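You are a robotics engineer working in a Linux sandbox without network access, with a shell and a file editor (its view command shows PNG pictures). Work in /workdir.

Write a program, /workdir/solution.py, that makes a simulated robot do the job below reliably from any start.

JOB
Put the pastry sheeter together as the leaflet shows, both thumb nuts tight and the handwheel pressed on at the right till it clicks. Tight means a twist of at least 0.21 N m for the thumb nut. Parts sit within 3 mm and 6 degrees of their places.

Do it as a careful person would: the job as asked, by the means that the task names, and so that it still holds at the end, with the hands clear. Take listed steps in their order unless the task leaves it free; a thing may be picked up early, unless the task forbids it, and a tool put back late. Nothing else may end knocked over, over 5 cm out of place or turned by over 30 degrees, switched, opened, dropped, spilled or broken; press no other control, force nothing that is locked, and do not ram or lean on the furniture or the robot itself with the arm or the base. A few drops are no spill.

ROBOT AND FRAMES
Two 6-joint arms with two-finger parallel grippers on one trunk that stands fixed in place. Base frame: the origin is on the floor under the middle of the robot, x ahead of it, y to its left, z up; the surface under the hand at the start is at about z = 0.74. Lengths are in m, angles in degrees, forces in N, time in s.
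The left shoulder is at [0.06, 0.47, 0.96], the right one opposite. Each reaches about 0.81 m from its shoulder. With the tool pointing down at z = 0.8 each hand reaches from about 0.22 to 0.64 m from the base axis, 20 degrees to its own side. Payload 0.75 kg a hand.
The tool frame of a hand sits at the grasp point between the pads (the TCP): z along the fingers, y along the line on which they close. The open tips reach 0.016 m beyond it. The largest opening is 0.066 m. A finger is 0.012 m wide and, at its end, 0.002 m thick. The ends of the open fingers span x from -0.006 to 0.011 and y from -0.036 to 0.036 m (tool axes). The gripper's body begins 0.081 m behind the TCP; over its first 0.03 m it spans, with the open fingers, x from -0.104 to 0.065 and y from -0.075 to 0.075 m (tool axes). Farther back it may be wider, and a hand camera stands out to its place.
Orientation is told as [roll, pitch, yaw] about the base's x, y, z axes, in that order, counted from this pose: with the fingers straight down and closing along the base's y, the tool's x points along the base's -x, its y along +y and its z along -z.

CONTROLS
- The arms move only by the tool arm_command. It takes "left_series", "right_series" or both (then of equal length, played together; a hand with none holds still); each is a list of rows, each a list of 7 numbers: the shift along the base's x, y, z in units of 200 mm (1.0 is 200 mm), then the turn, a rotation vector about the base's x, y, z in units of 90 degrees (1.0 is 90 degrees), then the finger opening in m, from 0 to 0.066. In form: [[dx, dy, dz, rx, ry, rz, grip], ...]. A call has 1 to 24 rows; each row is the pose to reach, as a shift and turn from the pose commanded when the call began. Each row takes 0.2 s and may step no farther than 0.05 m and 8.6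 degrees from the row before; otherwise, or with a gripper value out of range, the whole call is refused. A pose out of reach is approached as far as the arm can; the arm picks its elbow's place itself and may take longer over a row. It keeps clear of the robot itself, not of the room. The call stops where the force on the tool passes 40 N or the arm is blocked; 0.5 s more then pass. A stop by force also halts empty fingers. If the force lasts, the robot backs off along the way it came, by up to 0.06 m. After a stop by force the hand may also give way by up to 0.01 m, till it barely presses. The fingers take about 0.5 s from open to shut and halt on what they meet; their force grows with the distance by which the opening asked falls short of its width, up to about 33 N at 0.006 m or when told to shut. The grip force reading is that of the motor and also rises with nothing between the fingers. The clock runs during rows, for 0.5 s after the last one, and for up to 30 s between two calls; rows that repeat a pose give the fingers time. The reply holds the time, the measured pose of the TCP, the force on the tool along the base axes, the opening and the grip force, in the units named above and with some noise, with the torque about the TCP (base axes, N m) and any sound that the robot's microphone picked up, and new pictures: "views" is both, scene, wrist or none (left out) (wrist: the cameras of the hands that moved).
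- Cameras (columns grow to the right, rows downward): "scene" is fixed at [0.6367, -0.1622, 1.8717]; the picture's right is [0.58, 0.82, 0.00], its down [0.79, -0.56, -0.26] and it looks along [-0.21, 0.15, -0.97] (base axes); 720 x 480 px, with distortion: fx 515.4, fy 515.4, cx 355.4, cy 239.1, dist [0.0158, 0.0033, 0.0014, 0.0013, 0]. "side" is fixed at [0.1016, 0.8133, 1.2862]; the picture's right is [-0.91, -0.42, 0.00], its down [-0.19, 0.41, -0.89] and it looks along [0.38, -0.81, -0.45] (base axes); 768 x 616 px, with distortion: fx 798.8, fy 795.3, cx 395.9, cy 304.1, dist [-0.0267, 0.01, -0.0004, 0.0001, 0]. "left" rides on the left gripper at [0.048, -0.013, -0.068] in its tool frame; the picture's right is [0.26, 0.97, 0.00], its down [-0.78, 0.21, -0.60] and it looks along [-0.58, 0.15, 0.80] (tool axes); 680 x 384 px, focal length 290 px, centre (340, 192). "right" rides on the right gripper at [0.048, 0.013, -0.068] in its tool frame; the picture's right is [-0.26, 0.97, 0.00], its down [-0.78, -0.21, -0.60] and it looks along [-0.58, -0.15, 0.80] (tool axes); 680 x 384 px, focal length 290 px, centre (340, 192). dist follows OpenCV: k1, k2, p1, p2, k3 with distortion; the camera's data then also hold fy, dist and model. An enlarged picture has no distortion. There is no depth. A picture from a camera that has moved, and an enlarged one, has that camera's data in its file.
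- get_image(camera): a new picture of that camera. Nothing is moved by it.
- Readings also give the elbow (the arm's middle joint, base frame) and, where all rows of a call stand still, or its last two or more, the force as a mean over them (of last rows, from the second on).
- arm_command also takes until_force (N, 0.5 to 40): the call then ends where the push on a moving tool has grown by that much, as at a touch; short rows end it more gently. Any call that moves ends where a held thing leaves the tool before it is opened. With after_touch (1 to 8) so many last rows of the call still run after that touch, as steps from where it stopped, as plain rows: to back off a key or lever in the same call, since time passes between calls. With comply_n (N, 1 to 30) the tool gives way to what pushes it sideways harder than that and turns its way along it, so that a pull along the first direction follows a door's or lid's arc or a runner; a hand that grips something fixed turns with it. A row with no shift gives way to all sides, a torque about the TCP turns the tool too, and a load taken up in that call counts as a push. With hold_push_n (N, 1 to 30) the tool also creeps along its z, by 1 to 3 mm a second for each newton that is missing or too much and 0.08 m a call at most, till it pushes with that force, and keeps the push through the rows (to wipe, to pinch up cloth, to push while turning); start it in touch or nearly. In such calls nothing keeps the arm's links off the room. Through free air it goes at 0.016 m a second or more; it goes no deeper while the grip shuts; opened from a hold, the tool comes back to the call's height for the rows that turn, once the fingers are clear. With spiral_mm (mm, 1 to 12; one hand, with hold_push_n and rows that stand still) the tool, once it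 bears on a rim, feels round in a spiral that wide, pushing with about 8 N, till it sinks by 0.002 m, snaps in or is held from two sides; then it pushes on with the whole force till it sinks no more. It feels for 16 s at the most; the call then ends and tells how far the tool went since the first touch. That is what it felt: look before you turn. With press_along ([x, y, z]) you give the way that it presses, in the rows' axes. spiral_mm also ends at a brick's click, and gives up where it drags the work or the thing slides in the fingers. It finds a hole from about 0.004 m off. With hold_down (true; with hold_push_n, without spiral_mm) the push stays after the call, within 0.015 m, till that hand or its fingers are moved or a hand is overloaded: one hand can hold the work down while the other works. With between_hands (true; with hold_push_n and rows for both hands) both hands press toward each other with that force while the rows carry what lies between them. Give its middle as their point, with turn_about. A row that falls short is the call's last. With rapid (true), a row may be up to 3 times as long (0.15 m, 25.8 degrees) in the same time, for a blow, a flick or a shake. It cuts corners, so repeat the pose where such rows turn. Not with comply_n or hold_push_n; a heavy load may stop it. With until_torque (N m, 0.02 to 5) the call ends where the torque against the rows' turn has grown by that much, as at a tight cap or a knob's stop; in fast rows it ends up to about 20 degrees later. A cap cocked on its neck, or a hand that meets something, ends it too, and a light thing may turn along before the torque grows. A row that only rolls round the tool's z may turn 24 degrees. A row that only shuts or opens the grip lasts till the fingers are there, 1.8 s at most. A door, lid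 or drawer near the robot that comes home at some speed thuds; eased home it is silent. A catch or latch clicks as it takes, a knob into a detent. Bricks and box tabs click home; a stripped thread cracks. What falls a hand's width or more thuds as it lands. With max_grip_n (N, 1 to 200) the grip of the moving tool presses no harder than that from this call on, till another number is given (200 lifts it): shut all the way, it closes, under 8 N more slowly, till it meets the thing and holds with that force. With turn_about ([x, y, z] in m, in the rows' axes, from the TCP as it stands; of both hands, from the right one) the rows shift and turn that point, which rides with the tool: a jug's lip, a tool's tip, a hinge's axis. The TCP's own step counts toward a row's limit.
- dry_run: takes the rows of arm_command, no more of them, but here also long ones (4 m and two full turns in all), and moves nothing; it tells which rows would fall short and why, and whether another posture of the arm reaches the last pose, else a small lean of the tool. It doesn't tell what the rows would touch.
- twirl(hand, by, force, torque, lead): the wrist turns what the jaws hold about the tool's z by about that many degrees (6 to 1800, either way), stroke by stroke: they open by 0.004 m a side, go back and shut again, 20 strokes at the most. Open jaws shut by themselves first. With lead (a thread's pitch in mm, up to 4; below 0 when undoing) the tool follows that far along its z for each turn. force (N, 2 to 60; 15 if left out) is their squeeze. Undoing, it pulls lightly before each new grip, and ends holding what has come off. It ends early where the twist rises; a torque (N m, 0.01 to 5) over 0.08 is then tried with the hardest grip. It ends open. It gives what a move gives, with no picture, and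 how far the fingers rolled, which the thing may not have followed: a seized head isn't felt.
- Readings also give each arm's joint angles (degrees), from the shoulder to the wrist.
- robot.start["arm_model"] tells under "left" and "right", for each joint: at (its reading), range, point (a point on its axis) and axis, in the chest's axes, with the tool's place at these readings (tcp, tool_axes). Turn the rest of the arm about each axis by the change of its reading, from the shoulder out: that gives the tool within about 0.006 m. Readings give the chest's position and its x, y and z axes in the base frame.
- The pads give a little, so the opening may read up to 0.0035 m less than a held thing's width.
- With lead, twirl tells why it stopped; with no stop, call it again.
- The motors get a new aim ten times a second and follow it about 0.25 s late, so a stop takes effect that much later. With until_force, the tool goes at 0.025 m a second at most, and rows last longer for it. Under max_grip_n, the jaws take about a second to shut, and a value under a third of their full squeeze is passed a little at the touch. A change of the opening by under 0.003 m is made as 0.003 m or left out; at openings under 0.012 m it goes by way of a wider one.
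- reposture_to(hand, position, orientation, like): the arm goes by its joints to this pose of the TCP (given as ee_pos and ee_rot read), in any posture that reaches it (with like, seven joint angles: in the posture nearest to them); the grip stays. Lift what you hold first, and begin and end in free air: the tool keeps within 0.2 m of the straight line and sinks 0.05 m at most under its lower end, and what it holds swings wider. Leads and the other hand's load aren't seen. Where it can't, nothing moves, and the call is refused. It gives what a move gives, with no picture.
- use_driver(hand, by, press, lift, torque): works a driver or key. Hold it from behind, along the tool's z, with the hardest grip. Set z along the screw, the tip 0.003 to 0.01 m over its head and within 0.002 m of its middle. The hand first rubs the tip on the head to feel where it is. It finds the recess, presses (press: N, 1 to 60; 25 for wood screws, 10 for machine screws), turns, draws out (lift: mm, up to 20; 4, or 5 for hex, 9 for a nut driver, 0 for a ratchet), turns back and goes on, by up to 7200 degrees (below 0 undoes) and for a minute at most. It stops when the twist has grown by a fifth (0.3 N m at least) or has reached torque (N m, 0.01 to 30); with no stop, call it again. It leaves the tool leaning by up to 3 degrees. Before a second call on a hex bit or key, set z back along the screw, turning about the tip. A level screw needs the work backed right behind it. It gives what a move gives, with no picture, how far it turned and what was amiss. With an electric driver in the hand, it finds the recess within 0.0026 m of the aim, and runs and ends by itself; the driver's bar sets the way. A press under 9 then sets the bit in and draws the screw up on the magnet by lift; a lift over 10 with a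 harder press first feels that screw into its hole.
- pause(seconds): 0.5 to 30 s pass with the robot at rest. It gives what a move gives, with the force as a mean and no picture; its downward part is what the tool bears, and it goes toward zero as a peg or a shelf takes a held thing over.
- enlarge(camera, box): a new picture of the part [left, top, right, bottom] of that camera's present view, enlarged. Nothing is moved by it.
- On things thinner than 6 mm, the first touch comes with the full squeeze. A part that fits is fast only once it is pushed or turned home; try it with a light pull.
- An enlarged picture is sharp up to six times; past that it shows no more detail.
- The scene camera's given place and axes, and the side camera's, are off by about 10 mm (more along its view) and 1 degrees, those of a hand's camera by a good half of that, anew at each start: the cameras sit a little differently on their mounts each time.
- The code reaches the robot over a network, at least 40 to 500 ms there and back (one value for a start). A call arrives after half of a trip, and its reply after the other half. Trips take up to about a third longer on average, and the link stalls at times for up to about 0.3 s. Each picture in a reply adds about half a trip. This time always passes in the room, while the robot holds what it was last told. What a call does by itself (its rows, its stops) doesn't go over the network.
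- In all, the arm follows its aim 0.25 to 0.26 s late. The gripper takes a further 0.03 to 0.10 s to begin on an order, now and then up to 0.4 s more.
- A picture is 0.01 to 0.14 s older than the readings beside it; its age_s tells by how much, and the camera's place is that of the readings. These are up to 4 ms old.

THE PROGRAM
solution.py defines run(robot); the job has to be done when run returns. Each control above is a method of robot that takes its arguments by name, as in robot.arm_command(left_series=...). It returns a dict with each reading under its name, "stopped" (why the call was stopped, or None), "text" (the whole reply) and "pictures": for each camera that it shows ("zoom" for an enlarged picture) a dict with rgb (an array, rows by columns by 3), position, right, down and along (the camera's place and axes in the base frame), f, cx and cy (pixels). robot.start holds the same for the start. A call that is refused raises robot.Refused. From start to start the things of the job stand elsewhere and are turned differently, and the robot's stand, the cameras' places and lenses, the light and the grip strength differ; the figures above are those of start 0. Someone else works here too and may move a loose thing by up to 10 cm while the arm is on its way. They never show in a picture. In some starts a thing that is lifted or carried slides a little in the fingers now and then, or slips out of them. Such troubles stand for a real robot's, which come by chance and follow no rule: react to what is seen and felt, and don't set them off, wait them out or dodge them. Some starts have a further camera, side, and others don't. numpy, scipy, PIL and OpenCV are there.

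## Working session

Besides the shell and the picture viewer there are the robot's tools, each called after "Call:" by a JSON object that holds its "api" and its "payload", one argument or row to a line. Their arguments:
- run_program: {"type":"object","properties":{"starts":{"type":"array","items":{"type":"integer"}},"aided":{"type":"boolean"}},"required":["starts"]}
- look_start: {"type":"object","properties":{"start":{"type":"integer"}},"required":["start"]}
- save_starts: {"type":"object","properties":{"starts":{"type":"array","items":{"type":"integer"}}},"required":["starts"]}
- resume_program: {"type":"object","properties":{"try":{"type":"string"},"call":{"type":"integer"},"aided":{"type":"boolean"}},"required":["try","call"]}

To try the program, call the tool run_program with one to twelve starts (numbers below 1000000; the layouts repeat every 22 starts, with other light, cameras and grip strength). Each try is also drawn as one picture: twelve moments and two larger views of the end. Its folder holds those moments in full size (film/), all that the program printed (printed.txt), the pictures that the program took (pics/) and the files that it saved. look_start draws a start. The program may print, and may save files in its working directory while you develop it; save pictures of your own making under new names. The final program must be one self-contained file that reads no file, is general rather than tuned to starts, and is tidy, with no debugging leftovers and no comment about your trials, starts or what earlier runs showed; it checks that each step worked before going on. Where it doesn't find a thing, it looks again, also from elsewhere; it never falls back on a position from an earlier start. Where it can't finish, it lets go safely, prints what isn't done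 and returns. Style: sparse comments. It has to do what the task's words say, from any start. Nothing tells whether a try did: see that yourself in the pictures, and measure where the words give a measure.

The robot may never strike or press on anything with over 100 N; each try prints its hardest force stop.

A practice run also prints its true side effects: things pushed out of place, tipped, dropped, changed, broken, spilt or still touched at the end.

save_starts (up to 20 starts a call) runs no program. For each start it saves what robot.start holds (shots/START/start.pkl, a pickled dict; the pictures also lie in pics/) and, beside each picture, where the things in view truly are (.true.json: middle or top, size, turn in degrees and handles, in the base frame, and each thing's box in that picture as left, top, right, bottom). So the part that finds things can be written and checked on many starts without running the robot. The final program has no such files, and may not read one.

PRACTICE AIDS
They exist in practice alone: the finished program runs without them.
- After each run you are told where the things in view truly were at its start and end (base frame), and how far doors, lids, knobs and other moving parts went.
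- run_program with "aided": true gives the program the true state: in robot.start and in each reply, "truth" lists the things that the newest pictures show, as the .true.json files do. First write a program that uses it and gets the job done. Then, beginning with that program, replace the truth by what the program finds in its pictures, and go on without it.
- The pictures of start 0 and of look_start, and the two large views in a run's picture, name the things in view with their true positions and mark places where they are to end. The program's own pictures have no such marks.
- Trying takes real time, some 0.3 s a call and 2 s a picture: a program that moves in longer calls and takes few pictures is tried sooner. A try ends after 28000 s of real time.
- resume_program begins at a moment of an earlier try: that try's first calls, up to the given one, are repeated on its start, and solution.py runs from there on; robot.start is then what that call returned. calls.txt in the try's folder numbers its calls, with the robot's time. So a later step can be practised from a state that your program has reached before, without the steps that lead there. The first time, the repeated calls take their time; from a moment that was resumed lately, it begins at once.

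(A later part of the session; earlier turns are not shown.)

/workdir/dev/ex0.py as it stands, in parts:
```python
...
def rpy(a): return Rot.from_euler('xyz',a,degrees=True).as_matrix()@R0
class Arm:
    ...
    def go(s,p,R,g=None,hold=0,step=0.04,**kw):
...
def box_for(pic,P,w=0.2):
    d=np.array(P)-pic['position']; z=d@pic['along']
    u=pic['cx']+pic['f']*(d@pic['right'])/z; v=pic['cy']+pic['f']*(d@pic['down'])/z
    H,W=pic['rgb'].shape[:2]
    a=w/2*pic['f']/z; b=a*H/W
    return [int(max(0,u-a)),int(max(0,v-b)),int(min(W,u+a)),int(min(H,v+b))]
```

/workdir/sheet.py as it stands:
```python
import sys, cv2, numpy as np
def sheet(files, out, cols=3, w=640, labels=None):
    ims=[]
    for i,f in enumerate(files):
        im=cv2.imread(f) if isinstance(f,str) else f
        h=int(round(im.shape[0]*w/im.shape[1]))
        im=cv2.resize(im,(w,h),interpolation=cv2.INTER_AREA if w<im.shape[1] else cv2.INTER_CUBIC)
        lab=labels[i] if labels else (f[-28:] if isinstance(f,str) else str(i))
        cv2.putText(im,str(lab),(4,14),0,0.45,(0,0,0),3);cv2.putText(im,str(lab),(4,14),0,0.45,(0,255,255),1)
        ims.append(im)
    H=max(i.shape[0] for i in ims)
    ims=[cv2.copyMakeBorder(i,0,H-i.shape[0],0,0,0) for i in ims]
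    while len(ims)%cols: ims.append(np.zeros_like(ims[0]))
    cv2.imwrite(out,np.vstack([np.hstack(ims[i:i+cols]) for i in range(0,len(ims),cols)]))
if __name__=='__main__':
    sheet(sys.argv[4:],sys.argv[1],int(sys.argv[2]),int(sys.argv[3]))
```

View /workdir/v/a.png

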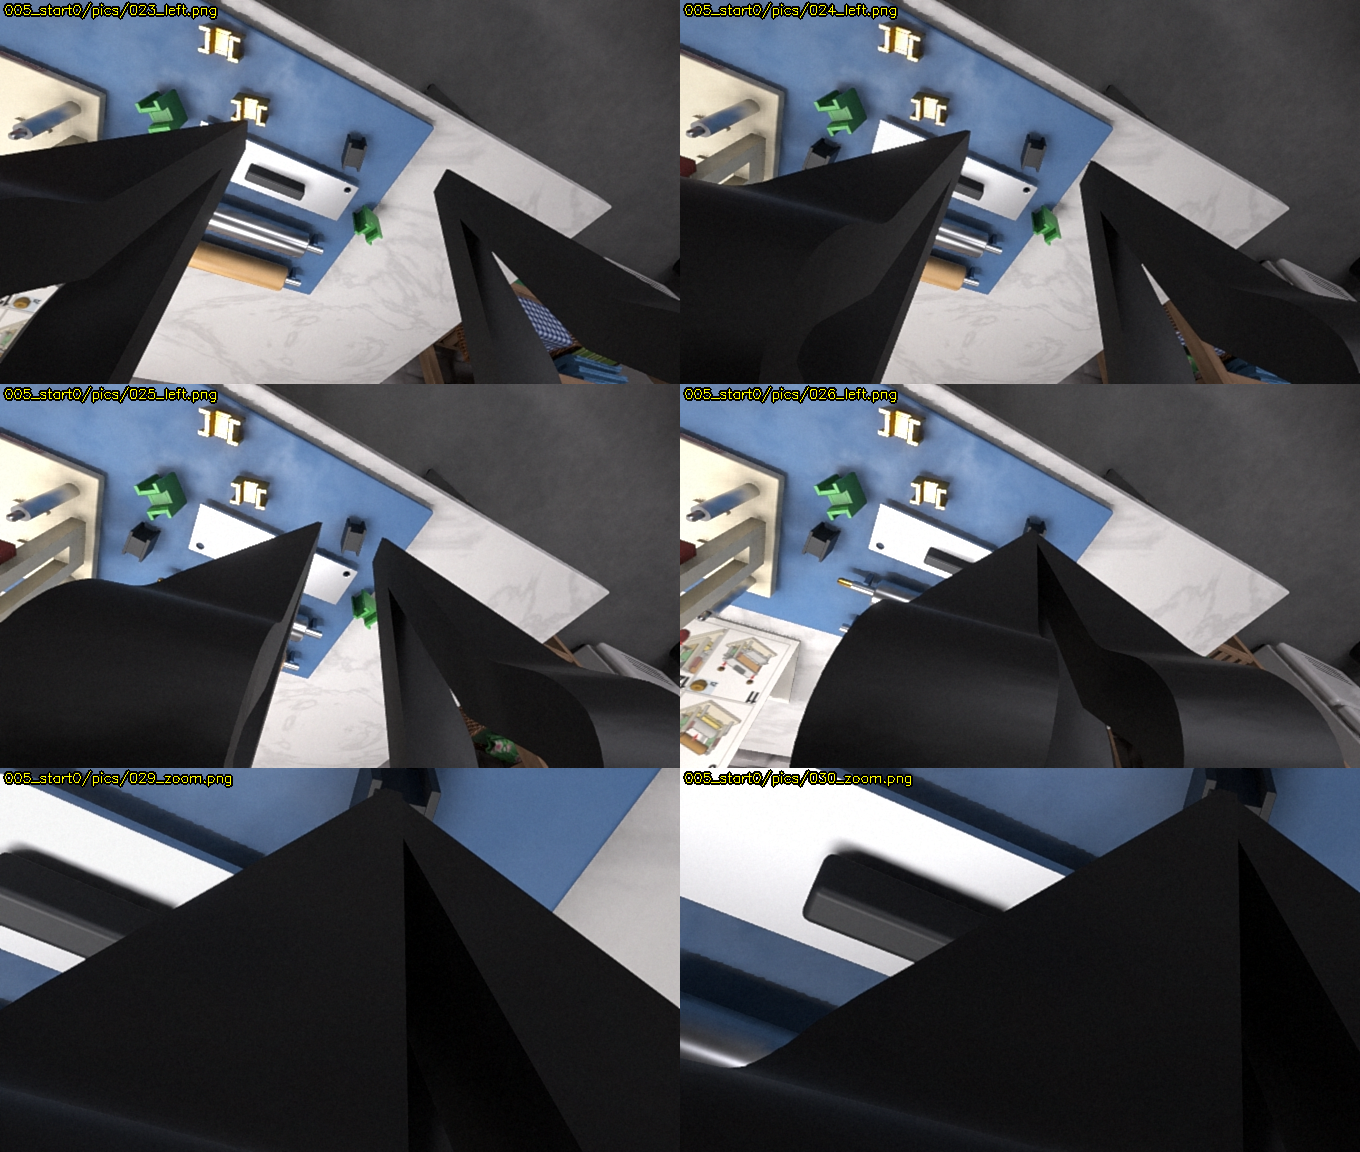

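```bash
cd /workdir; cat > dev/truth.py <<'E'
import json,glob,numpy as np
def truth(s):
    out=[]
    for f in sorted(glob.glob(f'/workdir/shots/{s}/pics/*.true.json')):
        for t in json.load(open(f))['things']:
            if not any(o['name']==t['name'] and o['centre']==t['centre'] for o in out): out.append(t)
    return out
E
python3 - <<'E'
import sys; sys.path.insert(0,'dev')
from truth import *
from collections import defaultdict
sz=defaultdict(set); rel=defaultdict(list); ab=defaultdict(list)
for s in range(40):
    T=truth(s)
    g=[t for t in T if t['name']=='finger guard'][0]; w=[t for t in T if t['name']=='wooden roller'][0]
    a=np.radians(w['yaw']); Rm=np.array([[np.cos(a),np.sin(a)],[-np.sin(a),np.cos(a)]])
    print(s,len(T),g['centre'],w['yaw'],g['yaw'],end=' | ')
    for t in T:
        sz[t['name']].add((tuple(t['size']),t['tilt'],t['foot_top_z'][0]))
        r=Rm@(np.array(t['centre'][:2])-g['centre'][:2])
        rel[t['name']].append([*r,(t['yaw']-w['yaw']+180)%360-180]); ab[t['name']].append(t['centre'])
    if s%2: print()
for k in sz:
    r=np.array(rel[k]); a=np.array(ab[k]); print(k,sz[k]); print('   rel',np.round(r.min(0),3),np.round(r.max(0),3),'abs',a.min(0),a.max(0))
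E
```

```text
0 16 [0.331, 0.011, 0.777] -11.0 -101.0 | 1 16 [0.385, 0.045, 0.777] 0.0 -90.0 | 
2 16 [0.352, -0.021, 0.777] -2.0 -92.0 | 3 16 [0.33, -0.09, 0.777] -8.0 -98.0 | 
4 16 [0.287, -0.156, 0.777] 8.0 -82.0 | 5 16 [0.305, -0.021, 0.777] 7.0 -83.0 | 
6 16 [0.287, -0.017, 0.777] 4.0 -86.0 | 7 16 [0.275, -0.05, 0.777] 2.0 -88.0 | 
8 16 [0.36, -0.004, 0.777] -2.0 -92.0 | 9 16 [0.347, 0.004, 0.777] 3.0 -87.0 | 
10 16 [0.302, 0.038, 0.777] 6.0 -84.0 | 11 16 [0.339, -0.015, 0.777] -2.0 -92.0 | 
12 16 [0.294, -0.17, 0.777] 9.0 -81.0 | 13 16 [0.289, 0.029, 0.777] 1.0 -89.0 | 
14 16 [0.327, -0.17, 0.777] -14.0 -104.0 | 15 16 [0.307, -0.078, 0.777] 3.0 -87.0 | 
16 16 [0.259, 0.029, 0.777] 9.0 -81.0 | 17 16 [0.316, -0.004, 0.777] -9.0 -99.0 | 
18 16 [0.38, 0.003, 0.777] -10.0 -100.0 | 19 16 [0.378, -0.075, 0.777] -2.0 -92.0 | 
20 16 [0.336, -0.119, 0.777] -14.0 -104.0 | 21 16 [0.357, -0.11, 0.777] -3.0 -93.0 | 
22 16 [0.331, 0.011, 0.777] -11.0 -101.0 | 23 16 [0.385, 0.045, 0.777] 0.0 -90.0 | 
24 16 [0.352, -0.021, 0.777] -2.0 -92.0 | 25 16 [0.33, -0.09, 0.777] -8.0 -98.0 | 
26 16 [0.287, -0.156, 0.777] 8.0 -82.0 | 27 16 [0.305, -0.021, 0.777] 7.0 -83.0 | 
28 16 [0.287, -0.017, 0.777] 4.0 -86.0 | 29 16 [0.275, -0.05, 0.777] 2.0 -88.0 | 
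30 16 [0.36, -0.004, 0.777] -2.0 -92.0 | 31 16 [0.347, 0.004, 0.777] 3.0 -87.0 | 
32 16 [0.302, 0.038, 0.777] 6.0 -84.0 | 33 16 [0.339, -0.015, 0.777] -2.0 -92.0 | 
34 16 [0.294, -0.17, 0.777] 9.0 -81.0 | 35 16 [0.289, 0.029, 0.777] 1.0 -89.0 | 
36 16 [0.327, -0.17, 0.777] -14.0 -104.0 | 37 16 [0.307, -0.078, 0.777] 3.0 -87.0 | 
38 16 [0.259, 0.029, 0.777] 9.0 -81.0 | 39 16 [0.316, -0.004, 0.777] -9.0 -99.0 | 
flour pan {((0.15, 0.045, 0.016), 11, 0.74), ((0.15, 0.045, 0.016), 0, 0.755)}
   rel [ 6.40e-02 -4.33e-01 -1.24e+02] [ 1.02e-01 -3.12e-01  1.05e+02] abs [ 0.316 -0.557  0.762] [ 0.474 -0.282  0.763]
lower bearing {((0.021, 0.034, 0.027), 90, 0.74), ((0.021, 0.034, 0.027), 47, 0.739), ((0.021, 0.034, 0.027), 0, 0.74), ((0.021, 0.034, 0.027), 0, 0.755)}
   rel [-4.00e-02  1.18e-01 -1.69e+02] [1.64e-01 4.64e-01 1.73e+02] abs [ 0.208 -0.04   0.75 ] [0.54  0.502 0.768]
gap block {((0.021, 0.034, 0.041), 90, 0.74), ((0.021, 0.034, 0.041), 0, 0.755), ((0.021, 0.034, 0.041), 0, 0.74)}
   rel [-4.80e-02 -4.10e-02 -1.79e+02] [  0.323   0.483 173.   ] abs [ 0.218 -0.149  0.75 ] [0.612 0.521 0.775]
top block {((0.021, 0.034, 0.027), 90, 0.74), ((0.021, 0.034, 0.027), 0, 0.755)}
   rel [-3.90e-02 -1.54e-01 -1.73e+02] [  0.19    0.472 170.   ] abs [ 0.232 -0.14   0.75 ] [0.556 0.472 0.768]
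steel roller {((0.038, 0.038, 0.217), 90, 0.756)}
   rel [0.177 0.279 0.   ] [0.182 0.283 0.   ] abs [0.394 0.061 0.777] [0.607 0.335 0.777]
wooden roller {((0.038, 0.038, 0.2), 90, 0.756)}
   rel [0.257 0.287 0.   ] [0.262 0.292 0.   ] abs [0.471 0.051 0.777] [0.687 0.355 0.777]
dough table {((0.178, 0.056, 0.023), 12, 0.734), ((0.178, 0.056, 0.023), 16, 0.739), ((0.178, 0.056, 0.023), 0, 0.755), ((0.178, 0.056, 0.023), 12, 0.735), ((0.178, 0.056, 0.023), 16, 0.74), ((0.178, 0.056, 0.023), 13, 0.735)}
   rel [   0.168   -0.412 -155.   ] [ 0.323 -0.222 98.   ] abs [ 0.426 -0.603  0.759] [ 0.689 -0.242  0.766]
finger guard {((0.159, 0.003, 0.045), 0, 0.755)}
   rel [  0.   0. -90.] [  0.   0. -90.] abs [ 0.259 -0.17   0.777] [0.385 0.045 0.777]
bridge plate {((0.192, 0.06, 0.028), 0, 0.763)}
   rel [  0.092   0.289 -90.   ] [  0.098   0.291 -90.   ] abs [0.309 0.089 0.777] [0.525 0.336 0.777]
thumb nut {((0.029, 0.029, 0.018), 7, 0.754), ((0.029, 0.029, 0.018), 180, 0.74), ((0.029, 0.029, 0.018), 90, 0.738), ((0.029, 0.029, 0.018), 0, 0.74), ((0.029, 0.029, 0.018), 29, 0.735), ((0.029, 0.029, 0.018), 0, 0.755)}
   rel [-3.70e-02 -4.95e-01 -1.77e+02] [ 1.27e-01 -2.15e-01  1.63e+02] abs [ 0.186 -0.63   0.749] [ 0.467 -0.205  0.765]
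handwheel {((0.076, 0.076, 0.047), 90, 0.753)}
   rel [ 0.02  -0.199  0.   ] [ 0.024 -0.198  1.   ] abs [ 0.302 -0.369  0.793] [ 0.407 -0.153  0.793]
```

```bash
cd /workdir; python3 - <<'E'
import sys; sys.path.insert(0,'dev')
from truth import *
for s in range(40):
    T=truth(s)
    g=[t for t in T if t['name']=='finger guard'][0]; w=[t for t in T if t['name']=='wooden roller'][0]
    a=np.radians(w['yaw']); Rm=np.array([[np.cos(a),np.sin(a)],[-np.sin(a),np.cos(a)]])
    same = s>=22 and sorted(map(str,[(t['name'],t['centre'],t['yaw'],t['tilt']) for t in T]))==sorted(map(str,[(t['name'],t['centre'],t['yaw'],t['tilt']) for t in truth(s-22)]))
    if same: print(s,'same',end='; '); continue
    o=[]
    for t in T:
        r=Rm@(np.array(t['centre'][:2])-g['centre'][:2])
        if t['name'] in('steel roller','wooden roller','handwheel'): continue
        if t['tilt']!=0 or t['foot_top_z'][0]<0.75: o.append(f"{t['name']} {t['centre']} y{t['yaw']:.0f} tilt{t['tilt']}")
    print(s,o)
E
python3 - <<'E'
import sys; sys.path.insert(0,'/workdir/dev')
from truth import *
import cv2
ims=[]
col={'flour pan':(0,220,220),'lower bearing':(0,140,200),'gap block':(0,200,0),'top block':(0,0,0),'dough table':(130,130,130),'thumb nut':(200,0,200)}
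for s in range(22):
    im=np.full((270,440,3),255,np.uint8)
    def px(p): return (int(150+0-p[1]*330+40),int(260-p[0]*330))
    for t in truth(s):
        sz=t['size']; 
        if t['name'] in('steel roller','wooden roller','handwheel'): sz=[sz[0],sz[2]]
        a=np.radians(t['yaw']); Rm=np.array([[np.cos(a),-np.sin(a)],[np.sin(a),np.cos(a)]])
        P=[px(Rm@(np.array(c)*sz[:2]/2)+t['centre'][:2]) for c in((1,1),(1,-1),(-1,-1),(-1,1))]
        cv2.fillConvexPoly(im,np.array(P),col.get(t['name'],(200,150,150)))
        if t['tilt'] and t['name'] in col: cv2.circle(im,px(t['centre']),10,(0,0,255))
    cv2.circle(im,px((0.06,0.47)),4,(0,0,0));cv2.circle(im,px((0.06,-0.47)),4,(0,0,0))
    cv2.putText(im,str(s),(5,20),0,0.6,(0,0,0),2); cv2.rectangle(im,(0,0),(439,269),(0,0,0))
    ims.append(im)
ims+= [ims[0]*0]*2
cv2.imwrite('/workdir/v/a.png',np.vstack([np.hstack(ims[i:i+4]) for i in range(0,24,4)]))
E
```

```text
0 ['thumb nut [0.354, -0.45, 0.749] y172 tilt0']
1 ['lower bearing [0.397, 0.502, 0.75] y-87 tilt90', 'gap block [0.45, 0.521, 0.757] y28 tilt90', 'thumb nut [0.373, -0.45, 0.749] y147 tilt180']
2 ['lower bearing [0.49, 0.422, 0.753] y-12 tilt0', 'dough table [0.637, -0.41, 0.76] y-88 tilt16', 'thumb nut [0.301, -0.467, 0.749] y131 tilt0']
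3 ['gap block [0.381, 0.383, 0.757] y-1 tilt90', 'top block [0.478, 0.366, 0.757] y-14 tilt90', 'thumb nut [0.361, -0.544, 0.749] y-147 tilt0']
4 ['lower bearing [0.367, 0.319, 0.75] y44 tilt90']
5 ['lower bearing [0.328, 0.431, 0.76] y171 tilt47', 'dough table [0.663, -0.318, 0.765] y-148 tilt12']
6 ['thumb nut [0.322, -0.331, 0.765] y36 tilt7']
7 ['gap block [0.373, 0.437, 0.757] y-149 tilt90', 'dough table [0.607, -0.397, 0.765] y-151 tilt12']
8 ['lower bearing [0.54, 0.442, 0.75] y42 tilt90']
9 ['lower bearing [0.441, 0.474, 0.75] y149 tilt90', 'dough table [0.689, -0.348, 0.764] y6 tilt12']
10 ['gap block [0.299, 0.489, 0.76] y0 tilt0']
11 ['thumb nut [0.388, -0.462, 0.749] y80 tilt0']
12 ['dough table [0.666, -0.464, 0.76] y-102 tilt16']
13 ['thumb nut [0.28, -0.418, 0.749] y-13 tilt0']
14 ['top block [0.469, 0.268, 0.757] y173 tilt90', 'thumb nut [0.186, -0.63, 0.749] y-134 tilt180']
15 ['gap block [0.612, 0.278, 0.76] y11 tilt0', 'top block [0.473, 0.389, 0.75] y-132 tilt90']
16 []
17 ['lower bearing [0.357, 0.459, 0.75] y40 tilt90', 'thumb nut [0.286, -0.45, 0.755] y-26 tilt90']
18 ['gap block [0.415, 0.477, 0.75] y-77 tilt90', 'thumb nut [0.428, -0.457, 0.752] y138 tilt29']
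19 []
20 ['dough table [0.558, -0.525, 0.765] y-59 tilt13']
21 ['flour pan [0.398, -0.546, 0.762] y-127 tilt11', 'gap block [0.379, 0.366, 0.757] y-28 tilt90', 'dough table [0.657, -0.451, 0.759] y-84 tilt16']
22 ['thumb nut [0.354, -0.45, 0.749] y172 tilt0']
23 same; 24 ['lower bearing [0.49, 0.423, 0.753] y-12 tilt0', 'dough table [0.637, -0.41, 0.76] y-88 tilt16', 'thumb nut [0.301, -0.466, 0.749] y131 tilt0']
25 same; 26 same; 27 ['lower bearing [0.328, 0.431, 0.76] y171 tilt47', 'dough table [0.663, -0.318, 0.765] y-148 tilt12']
28 ['thumb nut [0.322, -0.331, 0.765] y36 tilt7']
29 same; 30 same; 31 ['lower bearing [0.441, 0.474, 0.75] y149 tilt90', 'dough table [0.689, -0.348, 0.764] y6 tilt12']
32 same; 33 same; 34 same; 35 same; 36 same; 37 ['gap block [0.611, 0.278, 0.76] y11 tilt0', 'top block [0.473, 0.389, 0.75] y-132 tilt90']
38 same; 39 same; 
```

View /workdir/v/a.png

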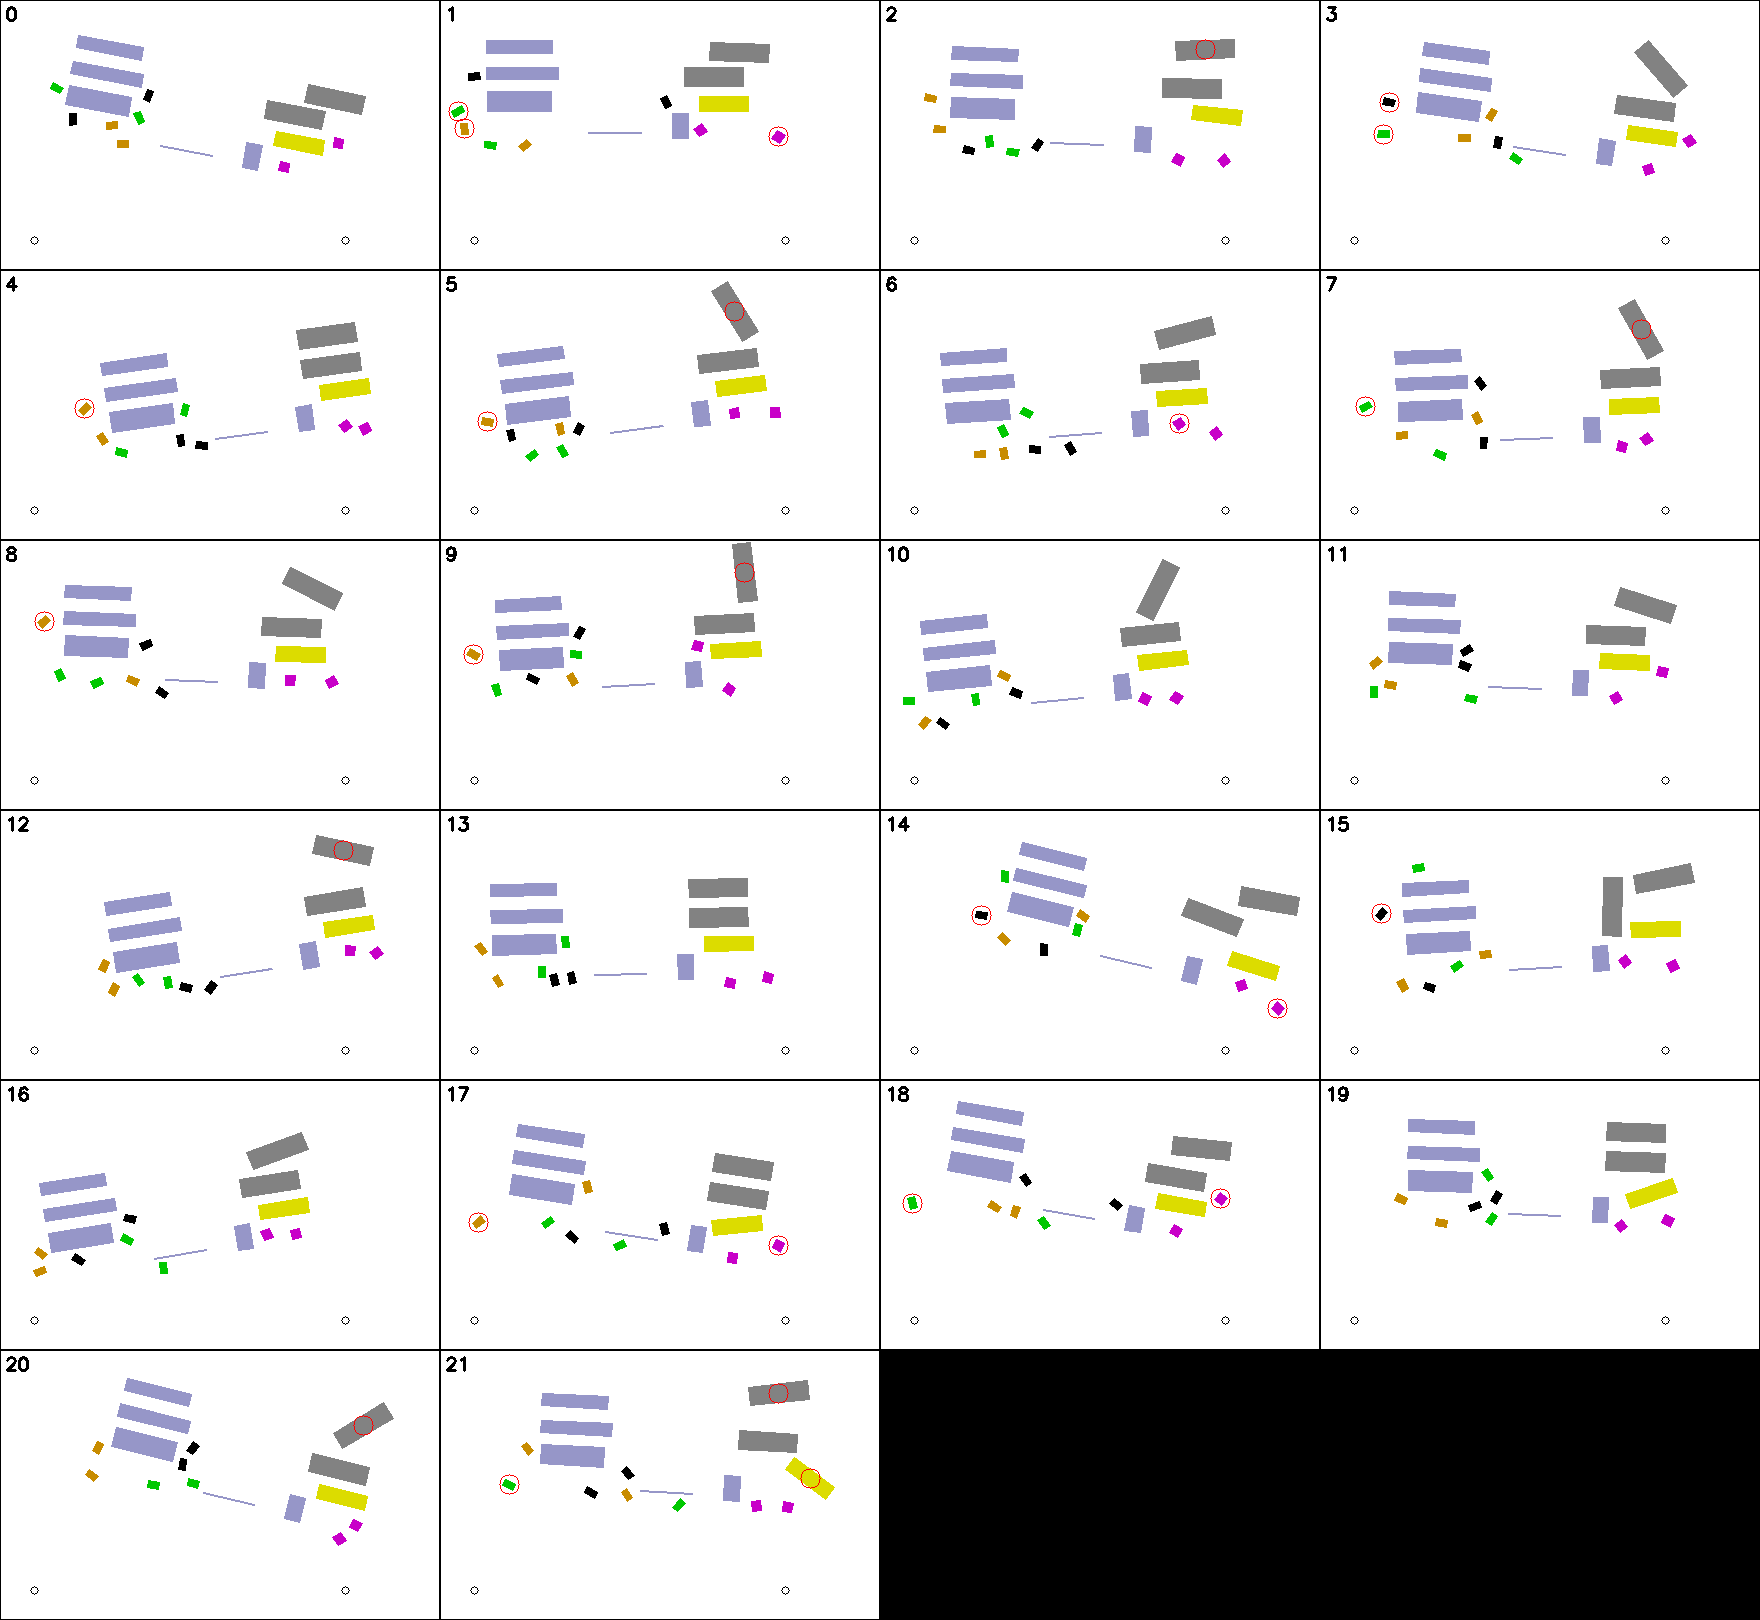

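```bash
cd /workdir
cat dev/ex0.py > solution.py; cat >> solution.py <<'E'
def run(robot):
    st=robot.start; T=st['truth']
    g=[t for t in T if t['name']=='finger guard'][0]; w=[t for t in T if t['name']=='wooden roller'][0]
    a=np.radians(w['yaw']); U=np.array([np.cos(a),np.sin(a),0]); V=np.array([-np.sin(a),np.cos(a),0]); Z=np.array([0,0,1.])
    C=np.array(g['centre'])+0.16*U; C[2]=0.82
    A={s:Arm(robot,s) for s in ('left','right')}
    A['left'].go([0.25,0.5,1.15],rpy([0,0,0])); A['right'].go([0.25,-0.5,1.15],rpy([0,0,0]))
    log=[]
    def zoom(cam,P,wd,tag,pic=None,extra=None):
        pic=pic or st['pictures'][cam]
        b=box_for(pic,P,wd)
        if b[2]-b[0]<20 or b[3]-b[1]<20: return
        r=robot.enlarge(camera=cam,box=b); log.append(dict(tag=tag,cam=cam,pic=r['pictures']['zoom'],reading=extra))
    log.append(dict(tag='full',cam='scene',pic=robot.get_image(camera='scene')['pictures']['scene']))
    for cam in('side','scene'):
        zoom(cam,C,0.32,'frame')
        zoom(cam,C+0.28*V,0.55,'leftside'); zoom(cam,C-0.3*V,0.55,'rightside')
    for v in(-0.085,0.085):
        zoom('side',C+v*V+0.05*Z,0.16,'frametop')
    for t in T:
        wd=max(0.13,max(t['size'])*1.35)
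        zoom('side',t['centre'],wd,t['name'],extra=t)
    pickle.dump(dict(log=log,truth=T),open('log.pkl','wb'))
E
```

```text
(no output)
```

Call:
{"api": "run_program", "payload": {
  "starts": [0,1,4,12],
  "aided": true
}}

```text
start 0: the program ran to its end; ended at 8 s after 27 calls; force stops 0; side effects: none; picture: runs/006_start0/film.png
truly, at the start (base frame, m): flour pan middle [0.354, -0.331, 0.763], turned -101.0 degrees; lower bearing middle [0.407, 0.236, 0.768], turned -177.0 degrees; lower bearing middle [0.351, 0.204, 0.768], turned -1.0 degrees; gap block middle [0.431, 0.154, 0.775], turned 113.0 degrees; gap block middle [0.521, 0.404, 0.775], turned -32.0 degrees; top block middle [0.498, 0.126, 0.768], turned -110.0 degrees; top block middle [0.426, 0.355, 0.768], turned 93.0 degrees; steel roller middle [0.563, 0.251, 0.777], turned -11.0 degrees; wooden roller middle [0.643, 0.243, 0.777], turned -11.0 degrees; dough table middle [0.439, -0.317, 0.766], turned -101.0 degrees; dough table middle [0.487, -0.439, 0.766], turned -102.0 degrees; finger guard middle [0.331, 0.011, 0.777], turned -101.0 degrees; bridge plate middle [0.482, 0.276, 0.777], turned -101.0 degrees; thumb nut middle [0.282, -0.286, 0.764], turned -101.0 degrees; thumb nut middle [0.354, -0.45, 0.749], turned 172.0 degrees; handwheel middle [0.314, -0.188, 0.793], turned -11.0 degrees
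truly, at the end (base frame, m): flour pan middle [0.354, -0.331, 0.763], turned -101.0 degrees; lower bearing middle [0.407, 0.236, 0.768], turned -177.0 degrees; lower bearing middle [0.351, 0.204, 0.768], turned -1.0 degrees; gap block middle [0.431, 0.154, 0.775], turned 113.0 degrees; gap block middle [0.521, 0.404, 0.775], turned -32.0 degrees; top block middle [0.498, 0.126, 0.768], turned -110.0 degrees; top block middle [0.426, 0.355, 0.768], turned 93.0 degrees; steel roller middle [0.563, 0.251, 0.777], turned -11.0 degrees; wooden roller middle [0.643, 0.243, 0.777], turned -11.0 degrees; dough table middle [0.439, -0.317, 0.766], turned -101.0 degrees; dough table middle [0.487, -0.439, 0.766], turned -102.0 degrees; finger guard middle [0.331, 0.011, 0.777], turned -101.0 degrees; bridge plate middle [0.482, 0.276, 0.777], turned -101.0 degrees; thumb nut middle [0.282, -0.286, 0.764], turned -101.0 degrees; thumb nut middle [0.354, -0.45, 0.749], turned 172.0 degrees; handwheel middle [0.314, -0.188, 0.793], turned -11.0 degrees
left t 2.6 [0.25 0.5  1.15] err [ 0.6 -0.4 -0.5] [-0.4  1.4 -0.1] F [-0.4, -0.1, -3.3] q [-9.0, -27.6, 0.0, 99.0, 0.2, 110.1, -9.1]
right t 5.4 [ 0.25 -0.5   1.15] err [ 3.1  2.3 -0.6] [ 0.7  1.3 -0. ] F [-0.2, -0.9, -4.2] q [-8.7, -27.3, 0.0, 98.8, 0.5, 109.9, -8.6]

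start 1: the program ran to its end; ended at 13 s after 27 calls; force stops 0; side effects: none; picture: runs/006_start1/film.png
truly, at the start (base frame, m): flour pan middle [0.474, -0.285, 0.763], turned -90.0 degrees; lower bearing middle [0.397, 0.502, 0.75], turned -87.0 degrees; lower bearing middle [0.347, 0.318, 0.768], turned 44.0 degrees; gap block middle [0.348, 0.424, 0.775], turned 173.0 degrees; gap block middle [0.45, 0.521, 0.757], turned 28.0 degrees; top block middle [0.556, 0.472, 0.768], turned 5.0 degrees; top block middle [0.479, -0.109, 0.768], turned 115.0 degrees; steel roller middle [0.565, 0.326, 0.777], turned 0.0 degrees; wooden roller middle [0.645, 0.335, 0.777], turned 0.0 degrees; dough table middle [0.554, -0.255, 0.766], turned -90.0 degrees; dough table middle [0.629, -0.332, 0.766], turned 88.0 degrees; finger guard middle [0.385, 0.045, 0.777], turned -90.0 degrees; bridge plate middle [0.481, 0.335, 0.777], turned -90.0 degrees; thumb nut middle [0.393, -0.214, 0.764], turned -145.0 degrees; thumb nut middle [0.373, -0.45, 0.749], turned 147.0 degrees; handwheel middle [0.407, -0.153, 0.793], turned 0.0 degrees
truly, at the end (base frame, m): flour pan middle [0.474, -0.285, 0.763], turned -90.0 degrees; lower bearing middle [0.397, 0.502, 0.75], turned -87.0 degrees; lower bearing middle [0.347, 0.318, 0.768], turned 44.0 degrees; gap block middle [0.348, 0.424, 0.775], turned 173.0 degrees; gap block middle [0.45, 0.521, 0.757], turned 28.0 degrees; top block middle [0.556, 0.472, 0.768], turned 5.0 degrees; top block middle [0.479, -0.109, 0.768], turned 115.0 degrees; steel roller middle [0.565, 0.326, 0.777], turned 0.0 degrees; wooden roller middle [0.645, 0.335, 0.777], turned 0.0 degrees; dough table middle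 [0.554, -0.255, 0.766], turned -90.0 degrees; dough table middle [0.629, -0.332, 0.766], turned 88.0 degrees; finger guard middle [0.385, 0.045, 0.777], turned -90.0 degrees; bridge plate middle [0.481, 0.335, 0.777], turned -90.0 degrees; thumb nut middle [0.393, -0.214, 0.764], turned -145.0 degrees; thumb nut middle [0.373, -0.45, 0.749], turned 147.0 degrees; handwheel middle [0.407, -0.153, 0.793], turned 0.0 degrees
left t 2.5 [0.25 0.5  1.15] err [ 5.2 -2.3 -0.1] [-0.4  1.3 -0.2] F [0.5, 0.5, -3.7] q [-8.3, -26.9, 0.0, 98.4, 0.2, 109.8, -8.5]
right t 5.2 [ 0.25 -0.5   1.15] err [3.8 1.9 2.2] [0.2 1.2 0.2] F [0.9, 0.2, -4.2] q [-8.2, -27.1, 0.0, 98.1, 0.0, 110.2, -8.5]

start 4: the program ran to its end; ended at 17 s after 27 calls; force stops 0; side effects: none; picture: runs/006_start4/film.png
truly, at the start (base frame, m): flour pan middle [0.425, -0.469, 0.763], turned -82.0 degrees; lower bearing middle [0.275, 0.265, 0.768], turned -55.0 degrees; lower bearing middle [0.367, 0.319, 0.75], turned 44.0 degrees; gap block middle [0.235, 0.207, 0.775], turned 168.0 degrees; gap block middle [0.363, 0.015, 0.775], turned 75.0 degrees; top block middle [0.27, 0.028, 0.768], turned -82.0 degrees; top block middle [0.257, -0.036, 0.768], turned -6.0 degrees; steel roller middle [0.424, 0.149, 0.777], turned 8.0 degrees; wooden roller middle [0.501, 0.169, 0.777], turned 8.0 degrees; dough table middle [0.499, -0.428, 0.766], turned -82.0 degrees; dough table middle [0.588, -0.415, 0.766], turned -82.0 degrees; finger guard middle [0.287, -0.156, 0.777], turned -82.0 degrees; bridge plate middle [0.339, 0.145, 0.777], turned -82.0 degrees; thumb nut middle [0.315, -0.471, 0.764], turned 127.0 degrees; thumb nut middle [0.307, -0.531, 0.764], turned -61.0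 degrees; handwheel middle [0.338, -0.349, 0.793], turned 8.0 degrees
truly, at the end (base frame, m): flour pan middle [0.425, -0.469, 0.763], turned -82.0 degrees; lower bearing middle [0.275, 0.265, 0.768], turned -55.0 degrees; lower bearing middle [0.367, 0.319, 0.75], turned 44.0 degrees; gap block middle [0.235, 0.207, 0.775], turned 168.0 degrees; gap block middle [0.363, 0.015, 0.775], turned 75.0 degrees; top block middle [0.27, 0.028, 0.768], turned -82.0 degrees; top block middle [0.257, -0.036, 0.768], turned -6.0 degrees; steel roller middle [0.424, 0.149, 0.777], turned 8.0 degrees; wooden roller middle [0.501, 0.169, 0.777], turned 8.0 degrees; dough table middle [0.499, -0.428, 0.766], turned -82.0 degrees; dough table middle [0.588, -0.415, 0.766], turned -82.0 degrees; finger guard middle [0.287, -0.156, 0.777], turned -82.0 degrees; bridge plate middle [0.339, 0.145, 0.777], turned -82.0 degrees; thumb nut middle [0.315, -0.471, 0.764], turned 127.0 degrees; thumb nut middle [0.307, -0.531, 0.764], turned -61.0 degrees; handwheel middle [0.338, -0.349, 0.793], turned 8.0 degrees
left t 3.4 [0.25 0.5  1.15] err [ 1.7 -0.1  5.7] [-0.7  1.  -0.3] F [-1.2, -0.1, -4.4] q [-9.4, -27.2, 0.0, 97.4, 0.5, 110.9, -9.5]
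right t 5.4 [ 0.25 -0.5   1.15] err [4.7 0.4 0.5] [0.2 0.6 0.2] F [2.6, 0.1, -0.8] q [-8.8, -27.4, 0.0, 98.7, 0.1, 109.4, -8.9]

start 12: the program ran to its end; ended at 11 s after 27 calls; force stops 0; side effects: none; picture: runs/006_start12/film.png
truly, at the start (base frame, m): flour pan middle [0.435, -0.481, 0.763], turned -81.0 degrees; lower bearing middle [0.315, 0.26, 0.768], turned 67.0 degrees; lower bearing middle [0.244, 0.23, 0.768], turned -118.0 degrees; gap block middle [0.272, 0.156, 0.775], turned 128.0 degrees; gap block middle [0.265, 0.067, 0.775], turned -81.0 degrees; top block middle [0.25, 0.012, 0.768], turned 168.0 degrees; top block middle [0.25, -0.064, 0.768], turned -128.0 degrees; steel roller middle [0.425, 0.137, 0.777], turned 9.0 degrees; wooden roller middle [0.503, 0.158, 0.777], turned 9.0 degrees; dough table middle [0.51, -0.439, 0.766], turned -81.0 degrees; dough table middle [0.666, -0.464, 0.76], turned -102.0 degrees; finger guard middle [0.294, -0.17, 0.777], turned -81.0 degrees; bridge plate middle [0.341, 0.132, 0.777], turned -81.0 degrees; thumb nut middle [0.362, -0.486, 0.764], turned -93.0 degrees; thumb nut middle [0.354, -0.565, 0.764], turned -51.0 degrees; handwheel middle [0.347, -0.362, 0.793], turned 9.0 degrees
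truly, at the end (base frame, m): flour pan middle [0.435, -0.481, 0.763], turned -81.0 degrees; lower bearing middle [0.315, 0.26, 0.768], turned 67.0 degrees; lower bearing middle [0.244, 0.23, 0.768], turned -118.0 degrees; gap block middle [0.272, 0.156, 0.775], turned 128.0 degrees; gap block middle [0.265, 0.067, 0.775], turned -81.0 degrees; top block middle [0.25, 0.012, 0.768], turned 168.0 degrees; top block middle [0.25, -0.064, 0.768], turned -128.0 degrees; steel roller middle [0.425, 0.137, 0.777], turned 9.0 degrees; wooden roller middle [0.503, 0.158, 0.777], turned 9.0 degrees; dough table middle [0.51, -0.439, 0.766], turned -81.0 degrees; dough table middle [0.666, -0.464, 0.76], turned -102.0 degrees; finger guard middle [0.294, -0.17, 0.777], turned -81.0 degrees; bridge plate middle [0.341, 0.132, 0.777], turned -81.0 degrees; thumb nut middle [0.362, -0.486, 0.764], turned -93.0 degrees; thumb nut middle [0.354, -0.565, 0.764], turned -51.0 degrees; handwheel middle [0.347, -0.362, 0.793], turned 9.0 degrees
left t 3.5 [0.25 0.5  1.15] err [ 0.7 -1.4  5.7] [-0.6  1.2 -0.2] F [0.6, 0.3, -5.3] q [-9.0, -27.3, 0.0, 97.6, 0.5, 111.1, -9.1]
right t 5.2 [ 0.25 -0.5   1.15] err [ 1.4  1.4 -1.6] [0.2 0.9 0.2] F [-0.8, 0.2, -4.0] q [-8.6, -27.9, 0.0, 99.5, 0.1, 109.4, -8.8]
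```

```bash
ls /workdir/runs
```

```text
003_start0
004_start0
005_start0
006_start0
006_start1
006_start12
006_start4
```

```bash
cd /workdir; cat > dev/lg.py <<'E'
import pickle,cv2,numpy as np,sys
sys.path.insert(0,'/workdir')
from sheet import sheet
def load(run): return pickle.load(open(f'/workdir/runs/{run}/log.pkl','rb'))
def bgr(p): return np.ascontiguousarray(p['rgb'][...,::-1])
E
python3 - <<'E'
import sys; sys.path.insert(0,'dev')
from lg import *
ims=[]
for r,k in(('006_start0',[4]),('006_start1',[1,4]),('006_start4',[1]),('006_start12',[1,4])):
    L=load(r)['log']
    ims+=[bgr(L[i]['pic']) for i in k]
sheet(ims,'v/a.png',3,660)
E
```

```text
(no output)
```

View /workdir/v/a.png

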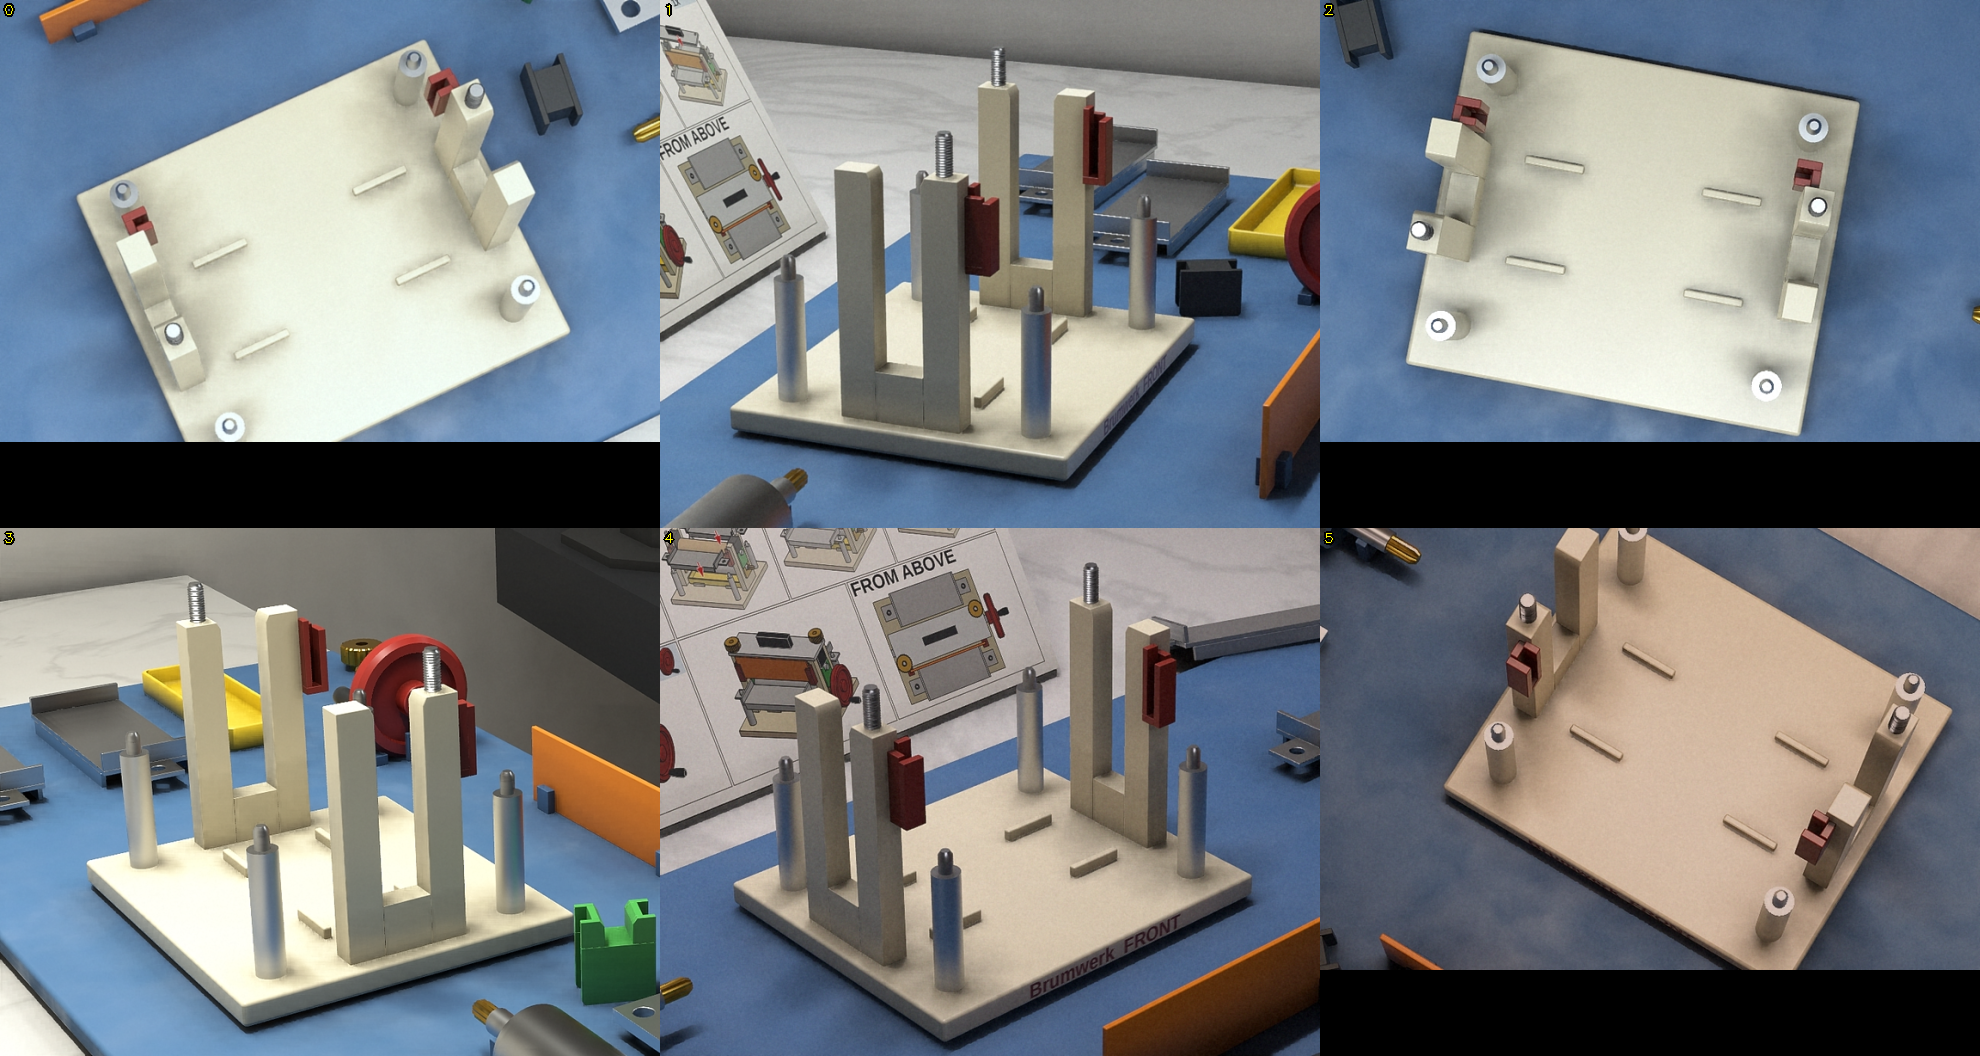

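```bash
cd /workdir; python3 - <<'E'
import sys; sys.path.insert(0,'dev')
from lg import *
ims=[];lab=[]
def ctr(p,t,h=150):
    d=np.array(t['centre'])-p['position']; z=d@p['along']
    u=int(p['cx']+p['f']*(d@p['right'])/z); v=int(p['cy']+p['f']*(d@p['down'])/z)
    h=int(0.045*p['f']/z)
    return u,v,h
for r,off in (('006_start0',(0,0)),('006_start1',(0,0)),('006_start4',(0,0)),('006_start12',(0,0))):
    for i,e in enumerate(load(r)['log']):
        if e['tag'] in('top block','lower bearing','gap block') and (r!='006_start12'):
            im=bgr(e['pic']); 
            if e['tag']=='top block': im=(255*(im/255.)**0.55).astype(np.uint8)
            ims.append(im); lab.append(f"{r[4:]} {i} {e['reading']['tilt']}")
sheet(ims,'v/a.png',5,400,lab)
E
```

```text
(no output)
```

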